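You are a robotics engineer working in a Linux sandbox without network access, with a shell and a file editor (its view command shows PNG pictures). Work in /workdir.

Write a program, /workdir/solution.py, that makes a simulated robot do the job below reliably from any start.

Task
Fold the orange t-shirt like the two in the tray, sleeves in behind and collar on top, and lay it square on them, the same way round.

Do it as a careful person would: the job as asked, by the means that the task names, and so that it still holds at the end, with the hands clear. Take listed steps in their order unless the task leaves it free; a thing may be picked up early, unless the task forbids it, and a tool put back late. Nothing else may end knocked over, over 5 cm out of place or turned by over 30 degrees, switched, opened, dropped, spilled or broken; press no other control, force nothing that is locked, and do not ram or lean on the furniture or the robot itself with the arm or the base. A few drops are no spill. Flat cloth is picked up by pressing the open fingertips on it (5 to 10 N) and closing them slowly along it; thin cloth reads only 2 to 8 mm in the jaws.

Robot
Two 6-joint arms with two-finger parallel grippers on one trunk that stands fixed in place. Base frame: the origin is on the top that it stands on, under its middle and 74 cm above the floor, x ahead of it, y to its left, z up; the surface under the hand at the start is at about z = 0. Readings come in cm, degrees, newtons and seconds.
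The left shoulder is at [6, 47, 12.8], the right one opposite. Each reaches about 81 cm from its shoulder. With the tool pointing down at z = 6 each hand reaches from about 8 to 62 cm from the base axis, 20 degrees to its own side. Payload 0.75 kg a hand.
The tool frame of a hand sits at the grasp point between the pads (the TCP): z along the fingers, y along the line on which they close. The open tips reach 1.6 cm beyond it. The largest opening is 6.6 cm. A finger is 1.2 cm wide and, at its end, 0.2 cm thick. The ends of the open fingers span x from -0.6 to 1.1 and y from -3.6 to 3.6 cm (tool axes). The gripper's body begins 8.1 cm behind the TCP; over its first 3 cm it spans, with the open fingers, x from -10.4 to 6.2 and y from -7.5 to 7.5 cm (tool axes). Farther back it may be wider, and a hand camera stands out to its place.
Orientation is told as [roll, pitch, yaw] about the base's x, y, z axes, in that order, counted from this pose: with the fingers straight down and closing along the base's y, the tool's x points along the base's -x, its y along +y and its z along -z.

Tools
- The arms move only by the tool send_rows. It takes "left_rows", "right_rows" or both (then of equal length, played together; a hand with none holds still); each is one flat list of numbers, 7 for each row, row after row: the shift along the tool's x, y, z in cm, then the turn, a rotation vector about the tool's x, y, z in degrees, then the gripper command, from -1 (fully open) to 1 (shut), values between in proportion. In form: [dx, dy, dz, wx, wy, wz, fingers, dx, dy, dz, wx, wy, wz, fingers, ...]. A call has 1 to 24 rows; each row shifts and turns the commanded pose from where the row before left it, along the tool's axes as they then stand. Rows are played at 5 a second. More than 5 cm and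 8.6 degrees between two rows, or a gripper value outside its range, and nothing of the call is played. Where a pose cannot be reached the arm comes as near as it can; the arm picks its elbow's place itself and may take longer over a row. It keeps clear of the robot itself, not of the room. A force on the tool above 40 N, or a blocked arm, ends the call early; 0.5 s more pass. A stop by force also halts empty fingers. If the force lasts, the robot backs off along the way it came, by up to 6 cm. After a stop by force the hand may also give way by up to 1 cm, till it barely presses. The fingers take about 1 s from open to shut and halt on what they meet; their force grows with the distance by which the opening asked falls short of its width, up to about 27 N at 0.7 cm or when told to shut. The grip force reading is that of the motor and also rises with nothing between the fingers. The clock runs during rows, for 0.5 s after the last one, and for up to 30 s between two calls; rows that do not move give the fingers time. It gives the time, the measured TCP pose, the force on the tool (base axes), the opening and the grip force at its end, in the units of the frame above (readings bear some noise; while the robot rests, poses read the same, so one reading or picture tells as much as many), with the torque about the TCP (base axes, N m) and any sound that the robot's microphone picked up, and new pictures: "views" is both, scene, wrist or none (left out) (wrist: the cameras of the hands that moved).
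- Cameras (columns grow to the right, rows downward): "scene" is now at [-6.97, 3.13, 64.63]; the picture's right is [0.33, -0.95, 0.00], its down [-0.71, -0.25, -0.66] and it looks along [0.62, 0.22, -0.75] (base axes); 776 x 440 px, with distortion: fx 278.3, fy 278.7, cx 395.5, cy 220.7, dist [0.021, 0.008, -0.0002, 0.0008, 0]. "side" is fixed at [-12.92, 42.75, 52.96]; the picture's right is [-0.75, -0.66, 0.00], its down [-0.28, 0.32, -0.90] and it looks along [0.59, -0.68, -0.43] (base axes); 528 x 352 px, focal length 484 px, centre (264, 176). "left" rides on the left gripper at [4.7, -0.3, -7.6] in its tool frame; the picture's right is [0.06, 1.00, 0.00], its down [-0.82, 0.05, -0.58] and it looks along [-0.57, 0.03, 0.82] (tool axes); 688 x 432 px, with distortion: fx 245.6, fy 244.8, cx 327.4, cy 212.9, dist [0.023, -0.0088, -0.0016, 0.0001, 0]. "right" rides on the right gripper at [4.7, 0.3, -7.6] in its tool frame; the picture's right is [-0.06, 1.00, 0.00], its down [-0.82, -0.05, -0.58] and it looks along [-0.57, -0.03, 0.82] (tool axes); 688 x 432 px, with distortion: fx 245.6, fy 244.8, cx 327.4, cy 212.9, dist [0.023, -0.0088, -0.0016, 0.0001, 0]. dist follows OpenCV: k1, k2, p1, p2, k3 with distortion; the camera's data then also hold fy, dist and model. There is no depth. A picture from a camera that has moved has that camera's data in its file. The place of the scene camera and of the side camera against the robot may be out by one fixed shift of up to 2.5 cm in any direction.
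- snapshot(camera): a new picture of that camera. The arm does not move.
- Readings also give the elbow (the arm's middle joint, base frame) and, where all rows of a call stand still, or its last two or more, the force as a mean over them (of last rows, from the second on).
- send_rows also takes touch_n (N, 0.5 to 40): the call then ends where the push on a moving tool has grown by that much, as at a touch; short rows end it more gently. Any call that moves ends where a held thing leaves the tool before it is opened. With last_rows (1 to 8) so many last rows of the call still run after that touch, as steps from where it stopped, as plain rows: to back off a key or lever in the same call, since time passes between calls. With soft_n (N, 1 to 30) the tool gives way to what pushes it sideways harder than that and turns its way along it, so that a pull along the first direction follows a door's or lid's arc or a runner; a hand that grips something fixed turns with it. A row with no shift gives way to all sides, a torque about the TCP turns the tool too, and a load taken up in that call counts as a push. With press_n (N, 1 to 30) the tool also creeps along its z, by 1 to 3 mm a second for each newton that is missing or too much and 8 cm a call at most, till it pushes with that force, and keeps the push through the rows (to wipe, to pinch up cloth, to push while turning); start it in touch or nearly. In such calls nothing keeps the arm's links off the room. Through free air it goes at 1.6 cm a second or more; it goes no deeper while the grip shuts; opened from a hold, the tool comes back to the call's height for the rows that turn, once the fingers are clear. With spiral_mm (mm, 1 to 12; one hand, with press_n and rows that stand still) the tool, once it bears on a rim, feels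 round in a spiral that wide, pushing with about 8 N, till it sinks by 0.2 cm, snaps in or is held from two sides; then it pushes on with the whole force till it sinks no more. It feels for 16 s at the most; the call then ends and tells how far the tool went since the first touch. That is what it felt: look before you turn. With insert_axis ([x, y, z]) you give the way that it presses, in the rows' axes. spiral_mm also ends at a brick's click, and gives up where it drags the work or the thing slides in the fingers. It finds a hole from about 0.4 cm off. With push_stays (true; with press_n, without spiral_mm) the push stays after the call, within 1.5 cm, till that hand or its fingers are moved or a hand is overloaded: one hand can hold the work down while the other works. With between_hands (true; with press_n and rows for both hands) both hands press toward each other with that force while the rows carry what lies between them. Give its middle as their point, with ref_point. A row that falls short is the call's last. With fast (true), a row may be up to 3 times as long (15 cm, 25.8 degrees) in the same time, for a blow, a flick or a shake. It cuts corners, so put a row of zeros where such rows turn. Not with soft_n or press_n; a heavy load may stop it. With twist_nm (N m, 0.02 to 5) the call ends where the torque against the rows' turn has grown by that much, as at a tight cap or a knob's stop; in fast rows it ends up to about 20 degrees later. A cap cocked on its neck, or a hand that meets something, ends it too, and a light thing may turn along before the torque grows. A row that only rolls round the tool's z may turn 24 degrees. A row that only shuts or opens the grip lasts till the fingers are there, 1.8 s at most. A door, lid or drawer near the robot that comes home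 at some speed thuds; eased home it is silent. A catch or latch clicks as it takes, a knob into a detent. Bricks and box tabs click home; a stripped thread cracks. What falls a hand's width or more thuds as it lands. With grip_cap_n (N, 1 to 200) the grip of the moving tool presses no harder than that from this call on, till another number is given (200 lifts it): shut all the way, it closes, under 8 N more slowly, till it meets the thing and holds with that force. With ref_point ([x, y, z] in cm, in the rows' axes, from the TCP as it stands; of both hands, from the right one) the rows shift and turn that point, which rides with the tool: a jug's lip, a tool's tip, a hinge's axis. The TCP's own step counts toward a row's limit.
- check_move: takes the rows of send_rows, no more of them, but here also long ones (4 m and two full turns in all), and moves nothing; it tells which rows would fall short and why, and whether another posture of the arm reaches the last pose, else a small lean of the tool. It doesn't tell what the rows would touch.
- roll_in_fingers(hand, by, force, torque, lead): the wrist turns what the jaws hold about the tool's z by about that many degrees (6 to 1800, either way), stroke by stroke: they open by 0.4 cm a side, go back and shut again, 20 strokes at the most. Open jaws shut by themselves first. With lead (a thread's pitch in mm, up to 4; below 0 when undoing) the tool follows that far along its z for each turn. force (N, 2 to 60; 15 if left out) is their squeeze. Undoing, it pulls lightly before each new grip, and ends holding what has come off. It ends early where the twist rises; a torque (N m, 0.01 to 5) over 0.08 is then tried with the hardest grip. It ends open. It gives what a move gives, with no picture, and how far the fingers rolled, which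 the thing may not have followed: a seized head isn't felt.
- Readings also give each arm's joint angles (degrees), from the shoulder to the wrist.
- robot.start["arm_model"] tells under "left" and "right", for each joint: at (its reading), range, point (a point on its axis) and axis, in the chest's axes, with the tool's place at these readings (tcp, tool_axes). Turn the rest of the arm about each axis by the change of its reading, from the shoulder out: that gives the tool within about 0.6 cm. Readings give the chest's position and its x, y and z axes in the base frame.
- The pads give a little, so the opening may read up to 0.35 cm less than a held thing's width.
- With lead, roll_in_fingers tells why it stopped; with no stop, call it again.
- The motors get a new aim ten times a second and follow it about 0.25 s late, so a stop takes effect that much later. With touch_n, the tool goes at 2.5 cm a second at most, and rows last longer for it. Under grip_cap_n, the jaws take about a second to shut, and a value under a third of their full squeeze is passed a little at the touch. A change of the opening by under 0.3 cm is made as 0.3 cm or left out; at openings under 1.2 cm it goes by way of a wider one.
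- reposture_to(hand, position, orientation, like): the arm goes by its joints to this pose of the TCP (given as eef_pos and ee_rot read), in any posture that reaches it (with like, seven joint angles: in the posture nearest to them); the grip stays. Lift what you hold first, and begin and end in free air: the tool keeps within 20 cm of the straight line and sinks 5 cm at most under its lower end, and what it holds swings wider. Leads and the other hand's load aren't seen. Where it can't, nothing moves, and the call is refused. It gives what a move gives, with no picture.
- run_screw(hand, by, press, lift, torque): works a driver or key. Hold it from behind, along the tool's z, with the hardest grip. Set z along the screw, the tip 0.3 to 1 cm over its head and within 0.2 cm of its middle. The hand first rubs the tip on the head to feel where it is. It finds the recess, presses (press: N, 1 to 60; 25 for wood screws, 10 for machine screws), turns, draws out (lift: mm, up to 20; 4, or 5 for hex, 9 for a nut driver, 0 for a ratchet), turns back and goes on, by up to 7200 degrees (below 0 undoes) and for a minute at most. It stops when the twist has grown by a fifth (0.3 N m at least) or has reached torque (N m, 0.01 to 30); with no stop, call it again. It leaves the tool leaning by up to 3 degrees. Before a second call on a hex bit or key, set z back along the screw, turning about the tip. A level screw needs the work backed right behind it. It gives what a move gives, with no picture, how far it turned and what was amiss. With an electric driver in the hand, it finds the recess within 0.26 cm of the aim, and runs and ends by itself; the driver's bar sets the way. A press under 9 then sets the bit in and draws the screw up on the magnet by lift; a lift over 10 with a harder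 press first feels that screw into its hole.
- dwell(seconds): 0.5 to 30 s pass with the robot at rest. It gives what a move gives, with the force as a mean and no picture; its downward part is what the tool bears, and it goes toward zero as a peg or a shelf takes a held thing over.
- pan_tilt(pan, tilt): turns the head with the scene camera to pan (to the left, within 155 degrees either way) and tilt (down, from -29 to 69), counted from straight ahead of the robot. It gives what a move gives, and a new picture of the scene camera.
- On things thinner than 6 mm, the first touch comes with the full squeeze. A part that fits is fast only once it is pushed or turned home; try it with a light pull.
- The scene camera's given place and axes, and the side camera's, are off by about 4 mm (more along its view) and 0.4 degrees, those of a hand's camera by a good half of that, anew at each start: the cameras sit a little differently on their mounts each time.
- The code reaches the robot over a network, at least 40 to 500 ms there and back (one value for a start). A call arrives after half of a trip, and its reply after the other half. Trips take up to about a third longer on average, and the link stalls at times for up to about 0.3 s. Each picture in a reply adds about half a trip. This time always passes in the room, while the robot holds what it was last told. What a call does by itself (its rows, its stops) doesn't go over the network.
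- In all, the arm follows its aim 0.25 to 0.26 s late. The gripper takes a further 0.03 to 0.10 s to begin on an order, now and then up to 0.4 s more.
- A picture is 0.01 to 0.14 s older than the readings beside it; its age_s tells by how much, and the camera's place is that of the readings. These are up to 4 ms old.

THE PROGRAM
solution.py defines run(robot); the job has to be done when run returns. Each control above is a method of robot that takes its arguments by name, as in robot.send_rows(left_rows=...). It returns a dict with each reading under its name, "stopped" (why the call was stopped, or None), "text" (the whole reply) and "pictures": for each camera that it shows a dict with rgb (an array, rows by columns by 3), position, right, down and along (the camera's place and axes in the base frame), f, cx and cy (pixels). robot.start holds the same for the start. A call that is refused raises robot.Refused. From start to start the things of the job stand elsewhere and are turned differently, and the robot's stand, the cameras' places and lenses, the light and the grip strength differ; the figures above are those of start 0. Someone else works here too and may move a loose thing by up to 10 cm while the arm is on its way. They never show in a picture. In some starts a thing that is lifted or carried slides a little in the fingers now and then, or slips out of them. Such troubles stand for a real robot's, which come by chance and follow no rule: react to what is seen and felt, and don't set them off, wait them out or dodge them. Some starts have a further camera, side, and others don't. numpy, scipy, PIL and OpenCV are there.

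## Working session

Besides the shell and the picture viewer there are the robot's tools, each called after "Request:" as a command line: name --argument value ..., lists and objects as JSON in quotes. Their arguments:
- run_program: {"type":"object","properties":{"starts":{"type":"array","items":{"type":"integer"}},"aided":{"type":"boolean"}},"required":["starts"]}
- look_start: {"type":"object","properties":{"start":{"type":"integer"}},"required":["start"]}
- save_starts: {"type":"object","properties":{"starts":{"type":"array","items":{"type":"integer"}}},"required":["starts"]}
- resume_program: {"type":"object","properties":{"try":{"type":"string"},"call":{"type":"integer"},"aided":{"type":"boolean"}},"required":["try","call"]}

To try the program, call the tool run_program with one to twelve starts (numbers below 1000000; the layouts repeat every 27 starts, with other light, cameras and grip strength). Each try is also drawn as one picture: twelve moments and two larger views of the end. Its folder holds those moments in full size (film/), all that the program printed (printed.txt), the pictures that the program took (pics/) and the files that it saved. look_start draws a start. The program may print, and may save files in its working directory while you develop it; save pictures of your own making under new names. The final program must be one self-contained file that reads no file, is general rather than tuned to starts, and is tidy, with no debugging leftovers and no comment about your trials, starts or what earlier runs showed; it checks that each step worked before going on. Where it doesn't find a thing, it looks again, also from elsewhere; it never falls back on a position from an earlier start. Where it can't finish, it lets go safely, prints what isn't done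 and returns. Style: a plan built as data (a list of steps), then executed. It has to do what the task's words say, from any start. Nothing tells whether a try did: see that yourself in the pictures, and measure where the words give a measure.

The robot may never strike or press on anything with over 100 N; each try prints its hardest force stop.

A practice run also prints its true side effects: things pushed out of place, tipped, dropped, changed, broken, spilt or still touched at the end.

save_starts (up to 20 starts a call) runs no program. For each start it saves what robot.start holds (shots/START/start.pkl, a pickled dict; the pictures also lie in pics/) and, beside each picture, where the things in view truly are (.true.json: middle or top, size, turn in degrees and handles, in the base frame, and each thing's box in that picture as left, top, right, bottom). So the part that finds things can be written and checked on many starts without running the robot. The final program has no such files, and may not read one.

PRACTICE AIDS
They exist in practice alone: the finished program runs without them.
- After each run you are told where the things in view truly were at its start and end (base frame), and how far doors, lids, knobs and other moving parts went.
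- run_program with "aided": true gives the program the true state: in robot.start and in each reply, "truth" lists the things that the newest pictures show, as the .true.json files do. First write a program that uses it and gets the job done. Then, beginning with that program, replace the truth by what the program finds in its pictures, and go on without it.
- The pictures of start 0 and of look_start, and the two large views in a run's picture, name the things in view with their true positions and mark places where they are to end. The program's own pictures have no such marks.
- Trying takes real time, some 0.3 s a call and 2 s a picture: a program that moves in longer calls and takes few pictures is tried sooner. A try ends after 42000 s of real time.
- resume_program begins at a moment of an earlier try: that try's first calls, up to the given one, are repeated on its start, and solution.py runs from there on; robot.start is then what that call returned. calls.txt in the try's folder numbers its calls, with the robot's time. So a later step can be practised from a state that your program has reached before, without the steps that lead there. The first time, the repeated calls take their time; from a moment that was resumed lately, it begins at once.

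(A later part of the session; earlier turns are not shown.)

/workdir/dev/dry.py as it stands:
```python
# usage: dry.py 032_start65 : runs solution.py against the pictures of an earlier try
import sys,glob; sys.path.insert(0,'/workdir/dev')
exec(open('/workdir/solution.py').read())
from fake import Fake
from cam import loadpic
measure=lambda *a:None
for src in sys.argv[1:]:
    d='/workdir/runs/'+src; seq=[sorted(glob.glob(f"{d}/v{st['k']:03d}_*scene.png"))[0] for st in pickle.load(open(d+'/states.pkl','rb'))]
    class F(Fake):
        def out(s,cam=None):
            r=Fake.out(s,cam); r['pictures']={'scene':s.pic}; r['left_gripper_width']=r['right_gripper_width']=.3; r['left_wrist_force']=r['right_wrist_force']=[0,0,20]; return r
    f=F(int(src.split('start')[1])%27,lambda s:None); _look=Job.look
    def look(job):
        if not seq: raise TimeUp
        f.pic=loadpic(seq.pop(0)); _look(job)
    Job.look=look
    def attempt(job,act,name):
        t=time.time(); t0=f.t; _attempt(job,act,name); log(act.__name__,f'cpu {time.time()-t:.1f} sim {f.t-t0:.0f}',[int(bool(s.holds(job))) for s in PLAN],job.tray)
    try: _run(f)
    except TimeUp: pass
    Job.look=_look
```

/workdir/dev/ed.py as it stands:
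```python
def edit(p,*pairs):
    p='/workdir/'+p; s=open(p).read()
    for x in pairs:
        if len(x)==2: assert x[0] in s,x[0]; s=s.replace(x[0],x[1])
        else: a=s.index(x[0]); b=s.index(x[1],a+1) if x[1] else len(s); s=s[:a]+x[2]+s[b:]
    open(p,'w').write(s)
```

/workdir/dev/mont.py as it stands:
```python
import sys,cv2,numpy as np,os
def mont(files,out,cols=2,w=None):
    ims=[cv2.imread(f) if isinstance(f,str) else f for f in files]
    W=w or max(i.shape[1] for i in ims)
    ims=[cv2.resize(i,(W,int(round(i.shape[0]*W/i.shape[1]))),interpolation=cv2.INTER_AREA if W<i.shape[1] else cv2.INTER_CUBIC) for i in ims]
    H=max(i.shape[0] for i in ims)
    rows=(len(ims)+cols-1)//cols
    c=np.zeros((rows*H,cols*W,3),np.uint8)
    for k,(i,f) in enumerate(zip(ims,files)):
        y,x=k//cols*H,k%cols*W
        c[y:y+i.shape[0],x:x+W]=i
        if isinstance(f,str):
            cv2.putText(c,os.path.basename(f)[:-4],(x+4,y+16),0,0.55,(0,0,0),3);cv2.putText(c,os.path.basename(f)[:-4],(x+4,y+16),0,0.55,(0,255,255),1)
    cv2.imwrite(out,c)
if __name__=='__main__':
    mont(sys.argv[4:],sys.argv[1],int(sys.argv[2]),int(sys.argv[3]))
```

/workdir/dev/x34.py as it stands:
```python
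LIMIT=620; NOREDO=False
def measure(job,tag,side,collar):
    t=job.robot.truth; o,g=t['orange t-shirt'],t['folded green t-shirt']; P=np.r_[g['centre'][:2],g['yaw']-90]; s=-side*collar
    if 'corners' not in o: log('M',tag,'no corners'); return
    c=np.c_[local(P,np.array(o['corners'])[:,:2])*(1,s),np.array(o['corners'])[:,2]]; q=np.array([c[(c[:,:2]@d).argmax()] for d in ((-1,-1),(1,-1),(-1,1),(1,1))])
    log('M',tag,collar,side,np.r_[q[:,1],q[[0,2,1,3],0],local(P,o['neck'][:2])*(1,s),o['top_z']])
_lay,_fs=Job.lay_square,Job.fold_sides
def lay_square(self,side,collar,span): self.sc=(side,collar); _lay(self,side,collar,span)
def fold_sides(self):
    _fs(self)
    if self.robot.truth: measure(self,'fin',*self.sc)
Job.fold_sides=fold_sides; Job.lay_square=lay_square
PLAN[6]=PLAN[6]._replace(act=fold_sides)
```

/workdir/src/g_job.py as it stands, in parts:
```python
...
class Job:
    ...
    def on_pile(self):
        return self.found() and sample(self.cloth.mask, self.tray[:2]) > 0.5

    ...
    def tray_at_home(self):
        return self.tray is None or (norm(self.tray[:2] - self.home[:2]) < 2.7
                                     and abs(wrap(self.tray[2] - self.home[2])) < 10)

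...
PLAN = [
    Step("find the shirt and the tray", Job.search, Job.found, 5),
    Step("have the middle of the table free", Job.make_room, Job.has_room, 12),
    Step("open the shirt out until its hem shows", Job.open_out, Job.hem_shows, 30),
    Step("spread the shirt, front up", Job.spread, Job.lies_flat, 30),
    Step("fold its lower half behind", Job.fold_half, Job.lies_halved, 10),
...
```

```bash
cd /workdir; cat src/g_job.py
```

```text
# ---------------------------------------------------------------- the job

VIEWS = ((0, 60), (25, 52), (-25, 52), (0, 69))


class Job:
    """What is known of the scene, and what the robot can do in it."""

    def __init__(self, robot):
        self.robot, self.arms = robot, Arms(robot)
        self.view = self.picture = self.error = self.palette = self.table = self.clear = None
        self.home = self.tray = self.pile_in_tray = self.cloth = None
        self.held, self.missed = [], []
        self.openings = self.spreads = self.all_spreads = self.hauls = self.draws = self.packets = 0
        self.surveyed = self.tray_taken = self.alarmed = self.approved = False
        self.chance = np.random.default_rng(0)

    # ------------------------------------------------ looking

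    def look(self):
        """Parks the arms and finds everything anew, turning the head while something is missing."""
        self.cloth = None
        views = VIEWS if self.tray is None or self.tray[0] > 10 else VIEWS[::-1]
        self.arms.park(view=self.view == views[0])
        reply = self.arms.reading
        for view in views:
            if view != self.view:
                reply, self.view = self.robot.pan_tilt(pan=view[0], tilt=view[1]), view
            self.picture = reply["pictures"]["scene"]
            if self.locate():
                return
        self.cloth = None

    def locate(self):
        error = None if self.surveyed else find_camera_error(self.picture)
        if error is not None:
            self.error = error
        tray_shows = self.error is not None and self.locate_tray(self.picture)
        if self.tray is None:
            return False
        if not self.surveyed:
            self.palette = Palette(from_above(self.picture, self.error, 0))
            self.table = find_table(self.picture, self.error, self.tray)
            self.clear = np.minimum(depth_in(self.table), off_robot(MAP))
            self.surveyed = True
        self.cloth = find_cloth(self.picture, self.error, self.palette, self.table)
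        if self.on_pile():
            self.cloth = find_packet(self.picture, self.error, self.palette, self.tray)
        return self.on_pile() or (self.found() and tray_shows)

    def locate_tray(self, picture):
        pile = find_pile(picture, self.error, self.tray)
        guess, slack = (self.tray, 10.4) if pile is None else (pile, 3.2)
        tray = None if guess is None else find_tray(picture, self.error, guess, slack)
        if tray is None:
            return False
        self.tray = tray
        if pile is not None:
            self.pile_in_tray = np.r_[local(tray, pile[:2]), pile[2] - tray[2]]
        if not self.tray_taken:
            self.home = tray
        return True

    def pile(self):
        return np.r_[at(self.tray, *self.pile_in_tray[:2]), self.tray[2] + self.pile_in_tray[2]]

    def room(self, *trays):
        """How far each cell is from the table's edge, the robot and the tray, also in these other places."""
        return np.minimum.reduce([self.clear] + [off_tray(tray, MAP) for tray in (self.tray, *trays)])

    def tray_room(self):
        """How far each cell is from the table's edge, the robot and the shirt on the table."""
        if self.found() and not self.on_pile():
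            return np.minimum(self.clear, -depth_in(self.cloth.mask))
        return self.clear

    def check_unmoved(self):
        """Compares the newest picture with the one that the movement was planned on."""
        before, now = (from_above(p, self.error, 2) for p in (self.picture, self.arms.reading["pictures"]["scene"]))
        alarmed, self.alarmed = self.alarmed, False
        for what, find, region in (("shirt", self.palette.orange_mask, depth_in(self.cloth.mask) > -6),
                                   ("tray", green_mask, off_tray(self.tray, MAP) < 4)):
            beyond = -depth_in(hull(find(before) & region))
            fresh = find(now) & ~find(before) & self.table & (beyond > 1) & (beyond < 11)
            if area(morph(fresh, cv2.MORPH_OPEN, 0.5)) > 20 and not alarmed:
                self.alarmed = True
                raise Setback(f"the {what} seems to have been moved")

    # ------------------------------------------------ what holds

    def found(self):
        return self.cloth is not None

    def on_pile(self):
        return self.found() and sample(self.cloth.mask, self.tray[:2]) > 0.5

    def has_room(self):
        return self.found() and off_tray(self.tray, WORK_SPOT) > 11

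    def grips_near(self, corners):
        """Where to pinch the cloth near these corners, clear of the tray, the robot and the table's edge."""
        cells = self.cloth.cells
        penalty = 10 * np.maximum(2.5 - sample(self.room(), cells), 0) + 10 * near(cells, self.missed, 2.5)
        return np.array([cells[(norm(cells - self.cloth.inside(corner)) + penalty).argmin()] for corner in corners])

    def hem(self):
        """Where to pinch the ends of the hem, unless they are out of reach or have been tried in vain."""
        ends = self.cloth.hem(self.held)
        if ends is None or self.spreads >= 2:
            return None
        points = self.grips_near(ends)
        return points if norm(points - ends).max() < 5 and np.isfinite(reach_pair(points)[0]) else None

    def hem_shows(self):
        return self.has_room() and not self.on_pile() and self.hem() is not None

    def flat_frame(self):
        return self.cloth.flat(np.clip(0.25 * self.all_spreads + 0.7, 1, 3))

    def lies_flat(self):
        return self.has_room() and self.flat_frame() is not None

    def collar_hand(self):
        return 1 if wrap(self.cloth.frame[2]) < 0 else -1

    def side_grips(self):
        """The frame and span of the hands over the halved shirt, and the sides toward which they can fold it."""
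        shirt, length = self.cloth.halved()
        span = length - FOLD_GRIP_INSET - SHOULDER_GRIP_V
        pair = crosswise(shirt, SHOULDER_GRIP_V + span / 2, self.collar_hand())
        return pair, span, [side for side in (1, -1) if np.isfinite(effort(side_pinch(pair, side, span)))]

    def lies_halved(self):
        return self.found() and not self.on_pile() and self.cloth.halved() is not None and any(self.side_grips()[2])

    def tray_in_reach(self):
        return (self.lies_halved()
                and laying_effort(self.pile(), self.collar_hand(), self.side_grips()[2]) < 22 + 12 * self.draws)

    def lies_on_pile(self):
        """The shape is judged from near, the less strictly the more tries it has taken; later only the place."""
        if not self.on_pile():
            return False
        if self.approved:
            return norm(self.cloth.middle - self.pile()[:2]) < 4
        return self.cloth.untidiness(self.pile()) < 0.7 + 0.07 * self.packets

    def tray_at_home(self):
        return self.tray is None or (norm(self.tray[:2] - self.home[:2]) < 2.7
                                     and abs(wrap(self.tray[2] - self.home[2])) < 10)

    def finished(self):
        return self.lies_on_pile() and self.tray_at_home()

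    # ------------------------------------------------ gripping

    def hover(self, keys, height, opening):
        self.arms.move(raised(keys, 13), raised(keys, height), opening=opening, view=True)
        if self.found():
            self.check_unmoved()

    def press(self, keys, force):
        """Lowers the open fingertips to these keys, and on until they bear with this force."""
        hands = at_work(keys)
        stiffness = 800 / norm(keys[:, :2] - SHOULDERS[:, :2])
        trim = self.arms.lag().clip(-1.2, 1.2)
        trim[:, 2] += (stiffness / 32) ** 2 - (force - 2) / stiffness
        for _ in range(7):
            self.arms.move(keys, trim=trim * hands[:, None], pace=1.8)
            missing = (force - self.arms.read("wrist_force")[:, 2]) * hands
            amiss = (missing > 0) | (missing < -15)
            if not amiss.any():
                return
            trim[:, 2] -= (missing + 3).clip(-7, 12) / stiffness * amiss

    def pinch(self, keys, opening, force):
        hands = at_work(keys)
        self.hover(keys, 3, opening)
        self.missed += list(keys[hands, :2])
        self.press(keys, force)
        self.shut(hands, "shirt")
        self.missed = []

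    def shut(self, hands, what):
        self.arms.move(opening=np.where(hands, 0, self.arms.opening), trim=self.arms.trim)
        self.check_holding(hands, what)

    def check_holding(self, hands=BOTH, what="shirt"):
        if not self.arms.holding()[hands].all():
            raise Setback(f"a hand has no hold on the {what}")

    def release(self, opening, away):
        """Opens the jaws and draws the fingers out of the cloth, this way and then up."""
        self.arms.move(opening=opening, trim=self.arms.trim)
        keys = self.arms.keys.copy()
        keys[at_work(keys), :3] += np.r_[away, 1.0]
        self.arms.move(keys, raised(keys, 8), trim=self.arms.trim)

    def let_go(self):
        """Frees both hands; a shirt that hangs from them is first laid on the table by one."""
        self.cloth = None
        self.arms.back_off()
        aloft = self.arms.holding() & (self.arms.tips()[:, 2] > 10)
        if aloft.any():
            hand = int(aloft[1])
            self.arms.move(opening=np.where(np.arange(2) == hand, 0, 4))
            self.arms.move(alone(hand, self.arms.keys[hand]))
            self.trail(hand)
        elif self.arms.tips()[:, 2].min() < 15:
            self.release(np.maximum(self.arms.opening, 2.6), (0, 0))

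    def hang_by_one(self, point, z):
        """Hangs the shirt from one point, so that a corner falls lowest, and lays it out at length."""
        choices = []
        for hand in (0, 1):
            grip = alone(hand, key(point, z, outward(hand, point), give=(60, 20, 3)))
            choices.append((effort(raised(grip, 12), grip) + place_trail(self.room(), hand)[0], (hand, grip)))
        hand, grip = best_of(choices, "pick the shirt up")
        self.pinch(grip, 4, 9)
        self.trail(hand)

    def trail(self, hand):
        place = best_of([place_trail(self.room(), hand)], "lay the shirt down")
        hang, *lay = trailing(hand, place)
        self.arms.move(raised(self.arms.keys, max(32 - self.arms.keys[hand, 2], 0)), hang, pause=1)
        self.check_holding(hand)
        self.arms.move(*lay)
        self.release(4, 2 * way(place[2]))
        self.held, self.spreads = [], 0

    def hang_by_two(self, points, span, turn_over):
        """Hangs the shirt from two points and draws it flat, turned over or not, or (None) as is easiest."""
        pair, apart = best_of([reach_pair(points)], "reach both corners"), norm(points[0] - points[1])
        side = np.sign(local(pair, self.cloth.middle)[0])
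        sides = {None: [1, -1], False: [side], True: [-side]}[turn_over]
        place = best_of([place_spread(self.room(), sides, span)], "spread the shirt")
        hang, *draw = spreading(place, *place[3:], span)
        self.pinch(abreast(pair, 0, 0, apart, 10, 0, LEVEL), 4, 9)
        self.arms.move(abreast(pair, 5 * side * (turn_over is not None), 15, apart), hang, pause=1)
        self.check_holding()
        self.arms.move(*draw, pace=3.7)
        self.release(3, -3 * place[3] * way(place[2]))
        self.held = draw[-1][:, :2]

    # ------------------------------------------------ the steps

    def search(self):
        self.surveyed = False

    def make_room(self):
        """Slides the tray off the part of the table where the shirt is best spread."""
        shirt = placed(best_of([place_spread(self.clear, [1], HEM_SPAN)], "spread the shirt"), FLAT_SPOTS)
        places = np.r_[0, 0, self.home[2]] + grid(range(-3, 46, 3), range(-45, 46, 3), range(-60, 61, 10))
        midway = (places + np.r_[self.tray[:2], wrap(self.tray[2], self.home[2])]) / 2
        room, spots = self.tray_room(), covering(TRAY_OUTLINE, 3)
        penalty = (5 * crowding(room, places, spots) + crowding(room, midway, spots, margin=0) / 4
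                   + np.maximum(4 - off_tray(places[:, None], shirt).min(-1), 0) ** 2 / 3
                   + 5 * np.maximum(15 - off_tray(places, WORK_SPOT), 0) ** 2 + (norm(places - self.home) / 9) ** 2)
        self.slide_tray(places[penalty.argmin()])

    def open_out(self):
        """Hangs the shirt by two of its corners, now and then by one, so that others fall free."""
        self.openings, self.spreads, self.approved = self.openings + 1, 0, False
        if self.on_pile():
            cells, collar = self.cloth.cells, at(self.pile(), *self.chance.uniform((-8, -5), (-5, 5)))
            self.hang_by_one(self.cloth.inside(cells[norm(cells - collar).argmin()]), PILE_TOP + 1)
            return
        choices = []
        for penalty, corners in sorted(self.cloth.corner_pairs(self.held), key=lambda pair: pair[0])[:6]:
            points = self.grips_near(corners)
            whim = self.chance.uniform(0, min(self.openings - 1, 5))
            choices.append((penalty + norm(points - corners).sum() + reach_pair(points)[0] / 3 + whim, points))
        cost, points = min(choices, key=lambda choice: choice[0], default=(np.inf, None))
        if not np.isfinite(cost):
            self.hang_by_one(self.grips_near([self.cloth.cells[norm(self.cloth.cells - WORK_SPOT).argmin()]])[0], 0)
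        elif self.openings % 7 == 0 and self.cloth.area < 1100:
            self.hang_by_one(points[near(points, self.held).argmin()], 0)
        else:
            apart = norm(points[0] - points[1])
            self.hang_by_two(points, np.clip(HEM_SPAN, apart, apart + 9), None)

    def spread(self):
        """Draws the shirt flat by its hem, and turns it over if its print doesn't show."""
        points = self.hem()
        self.spreads, self.all_spreads = self.spreads + 1, self.all_spreads + 1
        self.hang_by_two(points, HEM_SPAN, self.cloth.frame is None)

    def fold_half(self):
        shirt = self.flat_frame()
        widths = [min(self.cloth.extent(shirt, [(FOLD_V, 0)], side)[0], 16.2) - 2.5 for side in (90, -90)]
        pair = best_of([reach_pair(at(shirt, FOLD_V, widths * np.array([1, -1])))], "reach both sides")
        span = sum(widths)
        side = np.sign(local(pair, shirt[:2])[0])
        choices = []
        for collar in (1, -1):
            tray_cost, berth = place_tray(self.clear, self.tray, collar)
            cost, place = place_halved(self.room(berth), side, collar, span)
            choices.append((tray_cost + cost, place))
        place = best_of(choices, "fold the shirt in half")
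        hang, *lay = halving(place, side, span + 0.4)
        self.pinch(abreast(pair, 0, 0, span, 5, 0, LEVEL), 4, 9)
        self.held = lay[-1][:, :2]
        self.openings = self.spreads = self.all_spreads = self.draws = 0
        self.arms.move(abreast(pair, 0, 22, span + 0.4), raised(hang, 5), hang)
        self.check_holding()
        self.arms.move(*lay, pace=3)
        self.release(2.2, -3 * side * way(place[2]))

    def draw_tray(self):
        berth = place_tray(self.tray_room(), self.tray, self.collar_hand(), self.side_grips()[2])
        self.slide_tray(best_of([berth], "lay the shirt on the pile"))
        self.draws += 1

    def fold_sides(self):
        (pair, span, sides), collar = self.side_grips(), self.collar_hand()
        over_pile = crosswise(self.pile(), HANDS_V, collar)
        choices = []
        for side in sides:
            sleeve = self.cloth.extent(pair, [(0, 0)], 90 + 90 * side)[0]
            cost = effort(side_pinch(pair, side, span)) + effort(*zigzag(over_pile, side, collar, span)).clip(0, 200)
            choices.append((cost + np.clip(22 - sleeve, 0, 6), side))
        side = best_of(choices, "fold the sides in")
        self.pinch(side_pinch(pair, side, span), (6.4, 4.5)[::collar], 16)
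        self.arms.move(abreast(pair, -side * 3, 10, span, 22, 0, CLOSE), abreast(pair, 0, 33, span, 22, 0, CLOSE))
        self.lay_square(side, collar, span + 0.3)
        self.release(2.4, -4 * side * way(over_pile[2]))
        self.packets += 1
        for ahead, apart, z in ((-6.6, 17, 0.2), (6.6, 17, 0.1), (6.8, 8, 0.7)):
            *press, rise = patting(crosswise(self.pile(), 0.3, collar), side * ahead, apart, z)
            self.arms.move(*press, opening=3.5, pace=3)
            self.arms.move(rise)

    def lay_square(self, side, collar, span):
        """Lays the hanging shirt on the pile, and lifts it and lays it anew while its edges miss the pile's."""
        aim = np.array([0.7, 2 - 1.5 * collar, -0.3 * collar])
        for tolerance in (0.55, 0.65, 0.8, 1.0, 1.3, np.inf):
            pile = self.pile()
            aimed = crosswise(pile, HANDS_V + aim[2], collar)
            touch, turn, middle, end = zigzag(aimed, side, collar, span, aim[0], aim[1] * side * collar)
            self.arms.move(raised(touch, 5), raised(touch, 1), pause=3)
            self.check_holding()
            self.arms.move(touch, turn, trim=self.arms.lag() * (0.5, 0.5, 1), pace=2.5)
            self.arms.move(middle, end, trim=self.arms.lag() * (0, 0, 1), pace=2.5)
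            self.arms.move(trim=self.arms.lag(), view=True)
            misses = self.misses(self.arms.reading["pictures"]["scene"], int(side != collar))
            if np.abs(misses).max() < tolerance:
                return
            if norm(pile[:2] - self.pile()[:2]) < 1:
                aim = np.clip(aim - misses * (1, 5, 0.9), (-4, -15, -2.5), (5, 15, 2.5))
            self.arms.move(*(abreast(aimed, 2 * side, PILE_TOP + z, span - 1.3, 22, 0, CLOSE) for z in (14, 26)))

    def misses(self, picture, far):
        """By how much the laid side (0 left, 1 right) lies too far out, askew, and toward the pile's fold."""
        self.locate_tray(picture)
        packet = find_packet(picture, self.error, self.palette, self.tray, loft=1.8)
        if packet is None:
            raise Setback("the shirt doesn't show on the pile")
        margins = packet.margins(self.pile())
        upper, lower = np.median([margins[far, :6], margins[far, -6:]], -1)
        fold, top = np.median(margins[2:, 7 * far:7 * far + 8], -1)
        parallax = local(self.pile(), picture["position"][:2])[0] / 65
        return np.array([(upper + lower) / 2 + 0.25, (lower - upper) / 2, 0.3 * fold - 0.55 * top + parallax + 0.15])

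    def return_tray(self):
        self.approved = True
        places = self.home + grid(*[np.arange(-1.5, 1.6, 0.25)] * 2, [0])
        self.slide_tray(places[np.argmin(scraping(places) + 8 * norm(places - self.home) ** 2)])

    def slide_tray(self, goal):
        def whim(count):
            return self.chance.uniform(0, 12 * min(self.hauls, 3), count)

        hauls = [choose_haul(self.tray_room(), hand, self.tray, self.pile(), goal, whim) for hand in (0, 1)]
        route, (grip, *haul) = best_of(hauls, "move the tray")
        hands = at_work(grip)
        self.hover(grip, 4.5, 2.8)
        self.hauls += 1
        self.press(grip, 8)
        if self.arms.tips()[hands, 2].max() > 1.3:
            raise Setback("a finger has come down on the tray's rim or the pile")
        self.shut(hands, "tray")
        self.tray_taken = True
        try:
            self.arms.move(*haul, pace=3)
        finally:
            misses = (np.array([grip, *haul]) - self.arms.keys)[:, hands.argmax(), :4] * (1, 1, 0, 0.25)
            self.tray = route[norm(misses).argmin()]
        self.hauls = 0
        self.release(2.4, (0, 0))


# ---------------------------------------------------------------- the plan

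Step = namedtuple("Step", "name act holds tries")

PLAN = [
    Step("find the shirt and the tray", Job.search, Job.found, 5),
    Step("have the middle of the table free", Job.make_room, Job.has_room, 12),
    Step("open the shirt out until its hem shows", Job.open_out, Job.hem_shows, 30),
    Step("spread the shirt, front up", Job.spread, Job.lies_flat, 30),
    Step("fold its lower half behind", Job.fold_half, Job.lies_halved, 10),
    Step("draw the tray within reach of both hands", Job.draw_tray, Job.tray_in_reach, 14),
    Step("fold the sleeves in behind and lay the shirt on the pile", Job.fold_sides, Job.lies_on_pile, 5),
    Step("put the tray back", Job.return_tray, Job.finished, 6),
]


def attempt(job, act, name):
    """Does one thing, frees the hands if it goes wrong, and looks at the result."""
    for action in (act, Job.let_go, Job.let_go):
        try:
            action(job)
            job.look()
            return
        except (Setback, job.robot.Refused) as trouble:
            print(f"Setback while trying to {name}: {trouble}")


def run(robot):
    job = Job(robot)
    tries_left = [step.tries for step in PLAN]
    attempt(job, Job.search, "look at the table")
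    while True:
        due = next((index + 1 for index in reversed(range(len(PLAN))) if PLAN[index].holds(job)), 0)
        if due == len(PLAN):
            print("The shirt lies folded on the pile, and the tray is in its place.")
            return
        if not all(tries_left[due:]):
            break
        tries_left[due] -= 1
        attempt(job, PLAN[due].act, PLAN[due].name)
    for _ in range(tries_left[-1]):
        if not job.tray_at_home():
            attempt(job, Job.return_tray, PLAN[-1].name)
    undone = ["make the shirt on the pile neat"] if job.on_pile() else [step.name for step in PLAN[due:-1]]
    undone = undone * (due < len(PLAN) - 1) + [PLAN[-1].name] * (not job.tray_at_home())
    print("Not done: " + "; ".join(undone))
```

```bash
cd /workdir; python3 - <<'E'
import sys; sys.path.insert(0,'dev')
from ed import edit
edit('src/g_job.py',('''    undone = ["make the shirt on the pile neat"] if job.on_pile() else [step.name for step in PLAN[due:-1]]
    undone = undone * (due < len(PLAN) - 1) + [PLAN[-1].name] * (not job.tray_at_home())
''','''    undone = [step.name for step in PLAN[due:-1]]
    if undone and job.on_pile():
        undone = ["make the shirt on the pile neat"]
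    if not job.tray_at_home():
        undone.append(PLAN[-1].name)
'''))
E
dev/build.sh dev/x34.py; timeout 550 python3 dev/dry.py 043_start147 043_start165 2>&1 | tail -50
```

```text
search cpu 0.7 sim 3 [1, 1, 0, 0, 0, 0, 0, 0] [31.8, 37.3, -2.0]
open_out cpu 1.8 sim 19 [1, 1, 1, 0, 0, 0, 0, 0] [31.8, 37.3, -2.0]
spread cpu 1.6 sim 19 [1, 1, 1, 1, 0, 0, 0, 0] [31.8, 37.3, -2.0]
fold_half cpu 2.7 sim 19 [1, 1, 0, 0, 1, 0, 0, 0] [31.8, 37.3, -2.1]
draw_tray cpu 2.0 sim 18 [1, 0, 0, 0, 1, 1, 0, 0] [30.9, 22.7, 54.4]
Setback while trying to fold the sleeves in behind and lay the shirt on the pile: the shirt doesn't show on the pile
fold_sides cpu 2.0 sim 26 [1, 0, 0, 0, 0, 0, 1, 0] [31.0, 22.8, 54.5]
return_tray cpu 2.4 sim 13 [1, 1, 0, 0, 0, 0, 1, 1] [33.9, 36.7, -5.4]
The shirt lies folded on the pile, and the tray is in its place.
search cpu 0.7 sim 3 [1, 0, 0, 0, 0, 0, 0, 0] [27.9, 7.9, -57.0]
make_room cpu 2.1 sim 18 [1, 1, 0, 0, 0, 0, 0, 0] [-2.2, 23.7, -18.6]
open_out cpu 1.7 sim 22 [1, 1, 0, 0, 0, 0, 0, 0] [-2.2, 23.6, -18.4]
open_out cpu 1.8 sim 21 [1, 1, 0, 0, 0, 0, 0, 0] [-2.2, 23.6, -18.7]
open_out cpu 2.0 sim 21 [1, 1, 0, 0, 0, 0, 0, 0] [-2.2, 23.6, -18.7]
open_out cpu 1.8 sim 21 [1, 1, 1, 0, 0, 0, 0, 0] [-2.2, 23.7, -18.3]
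spread cpu 1.6 sim 21 [1, 1, 1, 1, 0, 0, 0, 0] [-2.2, 23.7, -18.4]
fold_half cpu 2.1 sim 19 [1, 1, 0, 0, 1, 0, 0, 0] [-2.2, 23.7, -18.5]
draw_tray cpu 1.7 sim 15 [1, 0, 0, 0, 1, 1, 0, 0] [21.5, 21.7, 56.2]
Setback while trying to fold the sleeves in behind and lay the shirt on the pile: the shirt doesn't show on the pile
fold_sides cpu 2.0 sim 25 [1, 0, 0, 0, 0, 0, 1, 0] [21.6, 21.8, 56.4]
return_tray cpu 2.2 sim 20 [1, 0, 0, 0, 0, 0, 1, 1] [27.3, 8.7, -51.8]
The shirt lies folded on the pile, and the tray is in its place.
```

```bash
cd /workdir; cat src/[a-y]_*.py > solution.py; python3 -m py_compile solution.py; cp -r src tmp/src_044; ls runs/043_start147 | head -30; ls runs/043_start147/pics | head -50; head -c 1500 runs/043_start147/calls.txt; cat dev/packets.py; cat dev/cam.py | head -40; cat dev/vt.py
```

```text
calls.txt
env.pkl
film
film.png
log.txt
pics
printed.txt
rec.pkl
solution.py
states.pkl
v002_attempt.look_scene.json
v002_attempt.look_scene.png
v003_pinch.hover_scene.json
v003_pinch.hover_scene.png
v010_look.park_scene.json
v010_look.park_scene.png
v011_pinch.hover_scene.json
v011_pinch.hover_scene.png
v018_look.park_scene.json
v018_look.park_scene.png
v019_pinch.hover_scene.json
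v019_pinch.hover_scene.png
v026_look.park_scene.json
v026_look.park_scene.png
v027_slide_tray.hover_scene.json
v027_slide_tray.hover_scene.png
v034_look.park_scene.json
v034_look.park_scene.png
v035_pinch.hover_scene.json
v035_pinch.hover_scene.png
000_left.json
000_left.png
000_right.json
000_right.png
000_scene.json
000_scene.png
000_side.json
000_side.png
002_scene.json
002_scene.png
003_scene.json
003_scene.png
013_scene.json
013_scene.png
014_scene.json
014_scene.png
023_scene.json
023_scene.png
024_scene.json
024_scene.png
033_scene.json
033_scene.png
034_scene.json
034_scene.png
042_scene.json
042_scene.png
043_scene.json
043_scene.png
052_scene.json
052_scene.png
058_scene.json
058_scene.png
064_scene.json
064_scene.png
074_scene.json
074_scene.png
075_scene.json
075_scene.png
085_scene.json
085_scene.png
1 2.4 s send_rows
2 3.7 s pan_tilt
3 8.8 s send_rows
4 10.5 s send_rows
5 12.6 s send_rows
6 16.2 s send_rows
7 21.7 s send_rows
8 27.8 s send_rows
9 29.3 s send_rows
10 31.8 s send_rows
11 35.8 s send_rows
12 37.4 s send_rows
13 39.0 s send_rows
14 42.6 s send_rows
15 47.9 s send_rows
16 49.6 s send_rows
17 51.0 s send_rows
18 53.6 s send_rows
19 58.8 s send_rows
20 60.5 s send_rows
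21 66.2 s send_rows
22 70.4 s send_rows
23 73.7 s send_rows
24 75.2 s send_rows
25 76.8 s send_rows
26 80.2 s send_rows
27 86.2 s send_rows
28 87.9 s send_rows
29 88.8 s send_rows
30 90.5 s send_rows
31 94.3 s send_rows
32 95.6 s send_rows
33 97.0 s send_rows
34 102.6 s send_rows
35 107.0 s send_rows
36 108.8 s send_rows
37 114.5 s send_rows
38 117.1 s send_rows
39 121.5 s send_rows
40 124.5 s send_rows
41 127.5 s send_rows
42 128.4 s send_rows
43 131.9 s send_rows
44 134.3 s send_rows
45 137.1 s send_rows
46 140.2 s send_rows
47 141.2 s send_rows
48 144.6 s send_rows
49 146.8 s send_rows
50 149.6 s send_rows
51 152.8 s send_rows
52 153.7 s send_rows
53 155.8 s send_rows
54 157.3 s send_rows
55 159.8 s send_rows
56 161.0 s send_rows
57 163.4 s send_rows
58 164.5 s send_rows
59 166.3 s send_rows
60 167.6 s send_rows
61 171.3 s send_rows
62 175.8 s send_rows
63 177.4 s send_rows
64 178.3 s send_rows
65 179.7 s send_rows
66 183.7 s send_rows
67 185.0 s send_rows
68 186.0 s send_rows
69 187.4 s send_rows
70 188.8 s send_rows
71 191.0 s send_rows
# usage: packets.py RUN [starts]: the packets in the pile's true frame
exec(open('/workdir/dev/vt.py').read())
ims=[]
def framed(pic,err,P,z,half=(17,16),ppc=9):
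    V,U=np.meshgrid(np.arange(-half[0],half[0],1/ppc),np.arange(-half[1],half[1],1/ppc),indexing='ij')
    px=project(pic,np.dstack([at(P,V,U),np.full(V.shape,z)]),err).astype(np.float32)
    im=np.ascontiguousarray(cv2.remap(np.asarray(pic['rgb']),px[...,0],px[...,1],cv2.INTER_CUBIC)[...,::-1])
    f=lambda l:((np.asarray(l)[...,::-1]+half[::-1])*ppc).round().astype(np.int32)
    return im,f
def txt(im,t,n=1): cv2.putText(im,t,(3,13*n),0,0.42,(0,0,0),3); cv2.putText(im,t,(3,13*n),0,0.42,(0,255,255),1)
if __name__=='__main__':
  for st in states(sys.argv[1],sys.argv[2:]):
    if not st.get('on_pile') or st['act']=='open_out': continue
    t=st['truth']; g=t.get('folded green t-shirt')
    P=np.r_[g['centre'][:2],g['yaw']-90] if g else np.r_[at(st['tray'],*st['pile_in_tray'][:2]),st['tray'][2]+st['pile_in_tray'][2]]
    im,f=framed(loadpic(st['f']),st['error'],P,5.9)
    cv2.polylines(im,[f(box(-11.45,11.45,9.45))],True,(255,255,255),1); cv2.polylines(im,[f(local(P,st['edge']))],True,(255,0,0),1)
    B=np.r_[at(st['tray'],*st['pile_in_tray'][:2]),st['tray'][2]+st['pile_in_tray'][2]]
    txt(im,f"{st['id']} {st['act']} {st['laid']}"); 
    if g:
        o=t['orange t-shirt']; cv2.circle(im,tuple(map(int,f(local(P,o['neck'][:2])))),3,(0,0,0),-1)
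        txt(im,f"pile err {local(P,B[:2]).round(1)} {wrap(B[2]-P[2]):.0f}",2)
        if 'corners' in o: cv2.polylines(im,[f(local(P,np.array(o['corners'])[:,:2]))],True,(0,0,0),1)
    ims.append(im)
  mont(ims,'/workdir/tmp/m.png',6); print(len(ims))
import numpy as np, cv2, json, pickle
def loadpic(path):
    p=json.load(open(path[:-4]+'.json')); p={k:(np.array(v) if isinstance(v,list) else v) for k,v in p.items()}
    p['rgb']=cv2.imread(path)[:,:,::-1].copy(); return p
def project(pic,X):
    X=np.asarray(X,float)-pic['position']
    z=X@pic['along']; z=np.where(z>1e-3,z,1e-3)
    x=X@pic['right']/z; y=X@pic['down']/z
    k1,k2,p1,p2,k3=pic.get('dist',np.zeros(5)); r2=x*x+y*y; f=1+r2*(k1+r2*(k2+r2*k3))
    return np.stack([pic['cx']+pic['f']*(x*f+2*p1*x*y+p2*(r2+2*x*x)),pic['cy']+pic.get('fy',pic['f'])*(y*f+p1*(r2+2*y*y)+2*p2*x*y)],-1)
def topdown(pic,x0=-40,x1=70,y0=-70,y1=70,res=0.25,z=0,img=None):
    xs=np.arange(x1,x0,-res); ys=np.arange(y1,y0,-res)
    X=np.stack(np.broadcast_arrays(xs[:,None],ys[None,:],z),-1)
    uv=project(pic,X).astype(np.float32)
    return cv2.remap(pic['rgb'] if img is None else img,uv[...,0],uv[...,1],cv2.INTER_CUBIC)
import sys,glob,json,pickle,os,time
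sys.path.insert(0,'/workdir/dev')
from cam import loadpic
from mont import mont
for f in sorted(glob.glob('/workdir/src/[a-y]_*.py')): exec(compile(open(f).read(),f,'exec'))
Z3=np.zeros(6); DEBUG=[]
class Canvas:
    def __init__(s,img,x0=2,x1=60,y0=-40,y1=30,ppc=6,title=''):
        s.x1,s.y1,s.ppc=x1,y1,ppc
        X,Y=np.meshgrid(np.arange(x1,x0,-1/ppc),np.arange(y1,y0,-1/ppc),indexing='ij'); s.P=np.stack([X,Y],-1)
        s.im=np.ascontiguousarray(np.stack([sample(img[...,k],s.P) for k in (2,1,0)],-1).clip(0,255).astype(np.uint8)); s.n=0; s.text(title)
    def px(s,p): p=np.asarray(p); return np.stack([(s.y1-p[...,1])*s.ppc,(s.x1-p[...,0])*s.ppc],-1).round().astype(np.int32)
    def mask(s,m,c=(255,0,0)):
        cs,_=cv2.findContours((sample(m,s.P)>0.5).astype(np.uint8),cv2.RETR_LIST,cv2.CHAIN_APPROX_NONE); cv2.drawContours(s.im,cs,-1,c,1); return s
    def poly(s,p,c=(0,0,0)): cv2.polylines(s.im,[s.px(p)],True,c,1,cv2.LINE_AA); return s
    def dots(s,p,c=(0,0,0),r=3):
        for q in np.reshape(p,(-1,2)): cv2.circle(s.im,tuple(map(int,s.px(q))),r,c,-1)
        return s
    def text(s,t):
        s.n+=1; cv2.putText(s.im,t,(3,13*s.n),0,0.42,(0,0,0),3); cv2.putText(s.im,t,(3,13*s.n),0,0.42,(0,255,255),1); return s
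def name(f): return os.path.basename(os.path.dirname(f)).replace('_start','/')+' '+os.path.basename(f)[1:-10]
def states(run,starts=None):
    ds=[f'/workdir/runs/{run}_start{s}' for s in starts] if starts else sorted(glob.glob(f'/workdir/runs/{run}_start*'),key=lambda d:int(d.split('start')[1]))
    for d in ds:
        if not os.path.exists(d+'/env.pkl'): continue
        env=pickle.load(open(d+'/env.pkl','rb')); pal=Palette.__new__(Palette); vars(pal).update(env['palette']); pal.bare=np.zeros(MAP.shape[:2])
        for st in pickle.load(open(d+'/states.pkl','rb')):
            f=glob.glob(f"{d}/v{st['k']:03d}_*scene.png")
            if f: yield dict(st,f=f[0],pal=pal,table=env['table'],s=int(d.split('start')[1]),id=f"{d.split('start')[1]}:{st['k']}",dir=d)
def truedots(c,st):
    t=st['truth'].get('orange t-shirt')
    if t and 'own_corners' in t: k=np.array(t['own_corners'])[:,:2]; c.dots(k[:2],(255,0,0),2).dots(k[2:],(0,130,0),2).dots(t['neck'][:2],(0,0,0),2)
    return c
```

Request:
run_program --starts '[405,406,407,408,409,410,411,412,413,414,415,416]'

```text
start 405: the program ran to its end; ended at 248 s after 95 calls; force stops 0; side effects: none; picture: runs/044_start405/film.png
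truly, at the start (base frame, cm): orange t-shirt middle [31.6, -2.0, 3.4], its own corners (two of the hem, then the upper outer ends) [[34.9, 1.8, 0.1], [32.6, -4.4, 0.1], [31.4, -11.4, 0.1], [30.4, 5.8, 0.1]], the middle of its top edge [31.8, -5.3, 6.2], 18% lying open; folded green t-shirt middle [35.6, 38.9, 3.5], turned 86.0 degrees; folded blue t-shirt middle [34.6, 38.9, 1.4], turned 84.0 degrees; ironing tray middle [36.3, 38.4, 0.7], turned 85.0 degrees
truly, at the end (base frame, cm): orange t-shirt middle [36.7, 39.0, 5.9], its own corners (two of the hem, then the upper outer ends) [[31.4, 37.2, 6.2], [26.8, 42.6, 4.7], [33.8, 37.0, 4.6], [32.3, 40.9, 5.3]], the middle of its top edge [26.8, 39.9, 5.0], 26% lying open; folded green t-shirt middle [35.4, 39.1, 3.5], turned 89.0 degrees; folded blue t-shirt middle [34.4, 38.8, 1.4], turned 86.0 degrees; ironing tray middle [36.0, 38.6, 0.7], turned 88.0 degrees
Setback while trying to spread the shirt, front up: the shirt seems to have been moved
Setback while trying to fold its lower half behind: the shirt seems to have been moved
The shirt lies folded on the pile, and the tray is in its place.

start 406: the program ran to its end; ended at 178 s after 70 calls; force stops 0; side effects: none; picture: runs/044_start406/film.png
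truly, at the start (base frame, cm): orange t-shirt middle [26.5, -2.3, 3.4], its own corners (two of the hem, then the upper outer ends) [[27.7, 2.6, 0.1], [28.3, -4.1, 0.1], [30.4, -10.9, 0.1], [21.9, 4.2, 0.1]], the middle of its top edge [28.0, -5.2, 6.2], 18% lying open; folded green t-shirt middle [33.9, 35.4, 3.5], turned 93.0 degrees; folded blue t-shirt middle [32.7, 34.4, 1.4], turned 90.0 degrees; ironing tray middle [34.6, 34.9, 0.7], turned 92.0 degrees
truly, at the end (base frame, cm): orange t-shirt middle [34.9, 35.1, 5.7], its own corners (two of the hem, then the upper outer ends) [[27.6, 29.7, 5.3], [25.8, 37.2, 4.7], [33.8, 33.1, 4.9], [31.5, 38.1, 5.4]], the middle of its top edge [24.0, 33.8, 4.7], 29% lying open; folded green t-shirt middle [33.8, 34.9, 3.5], turned 96.0 degrees; folded blue t-shirt middle [32.6, 33.8, 1.4], turned 93.0 degrees; ironing tray middle [34.4, 34.5, 0.7], turned 94.0 degrees
The shirt lies folded on the pile, and the tray is in its place.

start 407: the program ran to its end; ended at 192 s after 70 calls; force stops 0; side effects: none; picture: runs/044_start407/film.png
truly, at the start (base frame, cm): orange t-shirt middle [35.4, -10.6, 3.4], its own corners (two of the hem, then the upper outer ends) [[38.4, -6.6, 0.1], [36.5, -13.0, 0.1], [35.9, -20.0, 0.1], [33.5, -2.9, 0.1]], the middle of its top edge [35.8, -13.9, 6.2], 18% lying open; folded green t-shirt middle [35.9, 30.4, 3.5], turned 90.0 degrees; folded blue t-shirt middle [34.9, 30.5, 1.4], turned 88.0 degrees; ironing tray middle [36.6, 29.9, 0.7], turned 89.0 degrees
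truly, at the end (base frame, cm): orange t-shirt middle [36.2, 30.0, 5.8], its own corners (two of the hem, then the upper outer ends) [[27.8, 27.1, 5.4], [28.6, 31.9, 4.7], [34.6, 28.6, 5.2], [34.8, 30.9, 6.4]], the middle of its top edge [25.1, 28.1, 4.7], 30% lying open; folded green t-shirt middle [34.9, 30.7, 3.5], turned 97.0 degrees; folded blue t-shirt middle [33.9, 30.3, 1.4], turned 95.0 degrees; ironing tray middle [35.6, 30.2, 0.7], turned 96.0 degrees
The shirt lies folded on the pile, and the tray is in its place.

start 408: the program ran to its end; ended at 594 s after 238 calls; force stops 0; side effects: none; picture: runs/044_start408/film.png
truly, at the start (base frame, cm): orange t-shirt middle [7.7, -22.7, 3.4], its own corners (two of the hem, then the upper outer ends) [[11.5, -19.4, 0.1], [8.3, -25.2, 0.1], [6.1, -32.0, 0.1], [7.5, -14.8, 0.1]], the middle of its top edge [7.4, -26.0, 6.2], 18% lying open; folded green t-shirt middle [27.9, 8.6, 3.5], turned 34.0 degrees; folded blue t-shirt middle [27.0, 9.1, 1.4], turned 31.0 degrees
truly, at the end (base frame, cm): orange t-shirt middle [28.5, 6.6, 5.7], its own corners (two of the hem, then the upper outer ends) [[23.6, 13.6, 4.7], [28.0, 14.9, 5.1], [24.3, 7.3, 5.9], [27.4, 11.8, 4.6]], the middle of its top edge [22.9, 16.2, 4.7], 29% lying open; folded green t-shirt middle [27.7, 7.6, 3.5], turned 33.0 degrees
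The shirt lies folded on the pile, and the tray is in its place.

start 409: the program ran to its end; ended at 193 s after 68 calls; force stops 0; side effects: none; picture: runs/044_start409/film.png
truly, at the start (base frame, cm): orange t-shirt middle [32.2, 1.9, 3.4], its own corners (two of the hem, then the upper outer ends) [[34.0, 6.6, 0.1], [33.9, -0.1, 0.1], [35.1, -7.1, 0.1], [28.4, 8.9, 0.1]], the middle of its top edge [33.4, -1.2, 6.2], 18% lying open; folded green t-shirt middle [33.0, 36.9, 3.5], turned 100.0 degrees; folded blue t-shirt middle [31.9, 35.8, 1.4], turned 98.0 degrees; ironing tray middle [33.7, 36.6, 0.7], turned 99.0 degrees
truly, at the end (base frame, cm): orange t-shirt middle [35.5, 38.3, 5.7], its own corners (two of the hem, then the upper outer ends) [[25.2, 35.3, 4.7], [26.1, 40.9, 4.7], [34.2, 37.2, 4.8], [30.5, 38.8, 5.3]], the middle of its top edge [24.8, 38.0, 4.8], 29% lying open; folded green t-shirt middle [35.4, 38.4, 3.5], turned 91.0 degrees; folded blue t-shirt middle [34.4, 38.1, 1.4], turned 89.0 degrees; ironing tray middle [36.1, 37.9, 0.7], turned 90.0 degrees
The shirt lies folded on the pile, and the tray is in its place.

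start 410: the program ran to its end; ended at 246 s after 96 calls; force stops 0; side effects: none; picture: runs/044_start410/film.png
truly, at the start (base frame, cm): orange t-shirt middle [38.2, 10.7, 3.4], its own corners (two of the hem, then the upper outer ends) [[40.7, 15.0, 0.1], [39.6, 8.5, 0.1], [39.7, 1.3, 0.1], [35.5, 18.1, 0.1]], the middle of its top edge [38.9, 7.4, 6.2], 18% lying open; folded green t-shirt middle [39.9, 44.2, 3.5], turned 90.0 degrees; folded blue t-shirt middle [38.9, 44.3, 1.4], turned 87.0 degrees; ironing tray middle [40.6, 43.8, 0.7], turned 89.0 degrees
truly, at the end (base frame, cm): orange t-shirt middle [41.0, 44.2, 5.8], its own corners (two of the hem, then the upper outer ends) [[31.8, 43.3, 4.7], [34.1, 44.8, 5.0], [37.5, 40.9, 5.0], [40.1, 48.3, 6.7]], the middle of its top edge [29.9, 44.5, 4.9], 27% lying open; folded green t-shirt middle [40.0, 44.5, 3.5], turned 88.0 degrees; folded blue t-shirt middle [39.0, 44.7, 1.4], turned 86.0 degrees; ironing tray middle [40.6, 44.0, 0.7], turned 87.0 degrees
The shirt lies folded on the pile, and the tray is in its place.

start 411: the program ran to its end; ended at 988 s after 378 calls; force stops 0; side effects: none; picture: runs/044_start411/film.png
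truly, at the start (base frame, cm): orange t-shirt middle [27.5, 0.1, 3.4], its own corners (two of the hem, then the upper outer ends) [[29.6, 4.7, 0.1], [29.1, -1.9, 0.1], [29.9, -9.0, 0.1], [24.2, 7.3, 0.1]], the middle of its top edge [28.6, -3.0, 6.2], 18% lying open; folded green t-shirt middle [36.2, 35.8, 3.5], turned 83.0 degrees; folded blue t-shirt middle [35.2, 36.0, 1.4], turned 81.0 degrees; ironing tray middle [36.8, 35.3, 0.7], turned 82.0 degrees
truly, at the end (base frame, cm): orange t-shirt middle [37.5, 35.9, 5.7], its own corners (two of the hem, then the upper outer ends) [[30.7, 36.7, 4.7], [28.6, 37.3, 5.0], [35.2, 29.9, 6.0], [37.7, 37.6, 5.0]], the middle of its top edge [26.2, 36.9, 4.9], 28% lying open; folded green t-shirt middle [36.3, 35.7, 3.5], turned 85.0 degrees; folded blue t-shirt middle [35.3, 36.0, 1.4], turned 83.0 degrees; ironing tray middle [36.8, 34.9, 0.7], turned 86.0 degrees
The shirt lies folded on the pile, and the tray is in its place.

start 412: the program ran to its end; ended at 158 s after 58 calls; force stops 0; side effects: none; picture: runs/044_start412/film.png
truly, at the start (base frame, cm): orange t-shirt middle [31.3, 2.3, 3.4], its own corners (two of the hem, then the upper outer ends) [[33.1, 7.0, 0.1], [33.0, 0.4, 0.1], [34.3, -6.6, 0.1], [27.5, 9.3, 0.1]], the middle of its top edge [32.6, -0.8, 6.2], 18% lying open; folded green t-shirt middle [36.1, 44.7, 3.5], turned 100.0 degrees; folded blue t-shirt middle [35.0, 43.5, 1.4], turned 97.0 degrees; ironing tray middle [36.8, 44.4, 0.7], turned 98.0 degrees
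truly, at the end (base frame, cm): orange t-shirt middle [37.7, 42.8, 5.7], its own corners (two of the hem, then the upper outer ends) [[28.3, 37.6, 4.7], [30.7, 41.9, 5.1], [37.4, 40.6, 5.4], [36.4, 43.7, 5.8]], the middle of its top edge [26.9, 40.8, 5.0], 29% lying open; folded green t-shirt middle [36.4, 42.9, 3.5], turned 104.0 degrees; folded blue t-shirt middle [35.4, 41.7, 1.4], turned 101.0 degrees; ironing tray middle [37.1, 42.6, 0.7], turned 102.0 degrees
The shirt lies folded on the pile, and the tray is in its place.

start 413: the program ran to its end; ended at 197 s after 72 calls; force stops 0; side effects: none; picture: runs/044_start413/film.png
truly, at the start (base frame, cm): orange t-shirt middle [26.8, -15.5, 3.4], its own corners (two of the hem, then the upper outer ends) [[28.5, -10.7, 0.1], [28.6, -17.4, 0.1], [30.0, -24.4, 0.1], [22.8, -8.6, 0.1]], the middle of its top edge [28.2, -18.5, 6.2], 18% lying open; folded green t-shirt middle [35.6, 29.1, 3.5], turned 109.0 degrees; folded blue t-shirt middle [34.7, 28.3, 1.4], turned 106.0 degrees; ironing tray middle [36.4, 28.8, 0.7], turned 107.0 degrees
truly, at the end (base frame, cm): orange t-shirt middle [35.2, 30.1, 5.7], its own corners (two of the hem, then the upper outer ends) [[30.0, 25.0, 4.9], [25.4, 29.2, 4.7], [30.1, 27.7, 4.6], [33.9, 30.1, 6.5]], the middle of its top edge [25.2, 27.1, 5.2], 29% lying open; folded green t-shirt middle [35.4, 29.5, 3.5], turned 108.0 degrees; folded blue t-shirt middle [34.5, 28.7, 1.4], turned 105.0 degrees; ironing tray middle [36.1, 29.2, 0.7], turned 107.0 degrees
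The shirt lies folded on the pile, and the tray is in its place.

start 414: the program ran to its end; ended at 208 s after 83 calls; force stops 0; side effects: none; picture: runs/044_start414/film.png
truly, at the start (base frame, cm): orange t-shirt middle [39.3, -2.4, 3.4], its own corners (two of the hem, then the upper outer ends) [[41.2, 2.3, 0.1], [41.0, -4.3, 0.1], [42.1, -11.4, 0.1], [35.7, 4.7, 0.1]], the middle of its top edge [40.5, -5.4, 6.2], 18% lying open; folded green t-shirt middle [34.8, 41.9, 3.5], turned 78.0 degrees; folded blue t-shirt middle [33.8, 41.8, 1.4], turned 75.0 degrees; ironing tray middle [35.3, 41.3, 0.7], turned 77.0 degrees
truly, at the end (base frame, cm): orange t-shirt middle [36.2, 41.1, 5.7], its own corners (two of the hem, then the upper outer ends) [[26.7, 41.7, 5.0], [29.7, 45.7, 4.9], [34.6, 37.2, 4.7], [36.3, 45.3, 6.4]], the middle of its top edge [25.0, 43.3, 4.8], 28% lying open; folded green t-shirt middle [34.7, 42.3, 3.5], turned 76.0 degrees; folded blue t-shirt middle [33.8, 42.1, 1.4], turned 73.0 degrees; ironing tray middle [35.1, 41.7, 0.7], turned 75.0 degrees
Setback while trying to open the shirt out until its hem shows: the tray seems to have been moved
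Setback while trying to spread the shirt, front up: a hand has no hold on the shirt
Setback while trying to put the tray back: the tray seems to have been moved
The shirt lies folded on the pile, and the tray is in its place.

start 415: the program ran to its end; ended at 177 s after 69 calls; force stops 0; side effects: none; picture: runs/044_start415/film.png
truly, at the start (base frame, cm): orange t-shirt middle [28.3, -14.4, 3.4], its own corners (two of the hem, then the upper outer ends) [[31.8, -10.8, 0.1], [29.1, -16.9, 0.1], [27.5, -23.8, 0.1], [27.5, -6.5, 0.1]], the middle of its top edge [28.2, -17.7, 6.2], 18% lying open; folded green t-shirt middle [31.0, 26.4, 3.5], turned 76.0 degrees; folded blue t-shirt middle [30.0, 26.4, 1.4], turned 73.0 degrees; ironing tray middle [31.5, 25.8, 0.7], turned 74.0 degrees
truly, at the end (base frame, cm): orange t-shirt middle [32.1, 26.4, 5.6], its own corners (two of the hem, then the upper outer ends) [[23.8, 28.3, 4.7], [24.3, 30.8, 4.7], [29.4, 23.4, 4.6], [32.4, 27.3, 5.6]], the middle of its top edge [20.9, 28.6, 4.9], 30% lying open; folded green t-shirt middle [31.0, 26.6, 3.5], turned 72.0 degrees; folded blue t-shirt middle [30.1, 26.4, 1.4], turned 69.0 degrees; ironing tray middle [31.5, 26.0, 0.7], turned 71.0 degrees
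The shirt lies folded on the pile, and the tray is in its place.

start 416: the program ran to its end; ended at 189 s after 71 calls; force stops 0; side effects: none; picture: runs/044_start416/film.png
truly, at the start (base frame, cm): orange t-shirt middle [36.3, 11.9, 3.4], its own corners (two of the hem, then the upper outer ends) [[39.7, 15.7, 0.1], [37.3, 9.5, 0.1], [36.1, 2.5, 0.1], [35.1, 19.8, 0.1]], the middle of its top edge [36.5, 8.6, 6.2], 18% lying open; folded green t-shirt middle [34.4, 44.5, 3.5], turned 102.0 degrees; folded blue t-shirt middle [33.3, 43.6, 1.4], turned 99.0 degrees; ironing tray middle [35.2, 44.2, 0.7], turned 101.0 degrees
truly, at the end (base frame, cm): orange t-shirt middle [36.1, 43.2, 5.7], its own corners (two of the hem, then the upper outer ends) [[29.4, 38.2, 5.3], [26.6, 43.7, 4.7], [33.5, 39.8, 4.7], [33.8, 44.1, 6.2]], the middle of its top edge [25.5, 39.6, 4.7], 30% lying open; folded green t-shirt middle [35.3, 43.0, 3.5], turned 104.0 degrees; folded blue t-shirt middle [34.3, 41.8, 1.4], turned 102.0 degrees; ironing tray middle [36.0, 42.7, 0.7], turned 103.0 degrees
The shirt lies folded on the pile, and the tray is in its place.
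```

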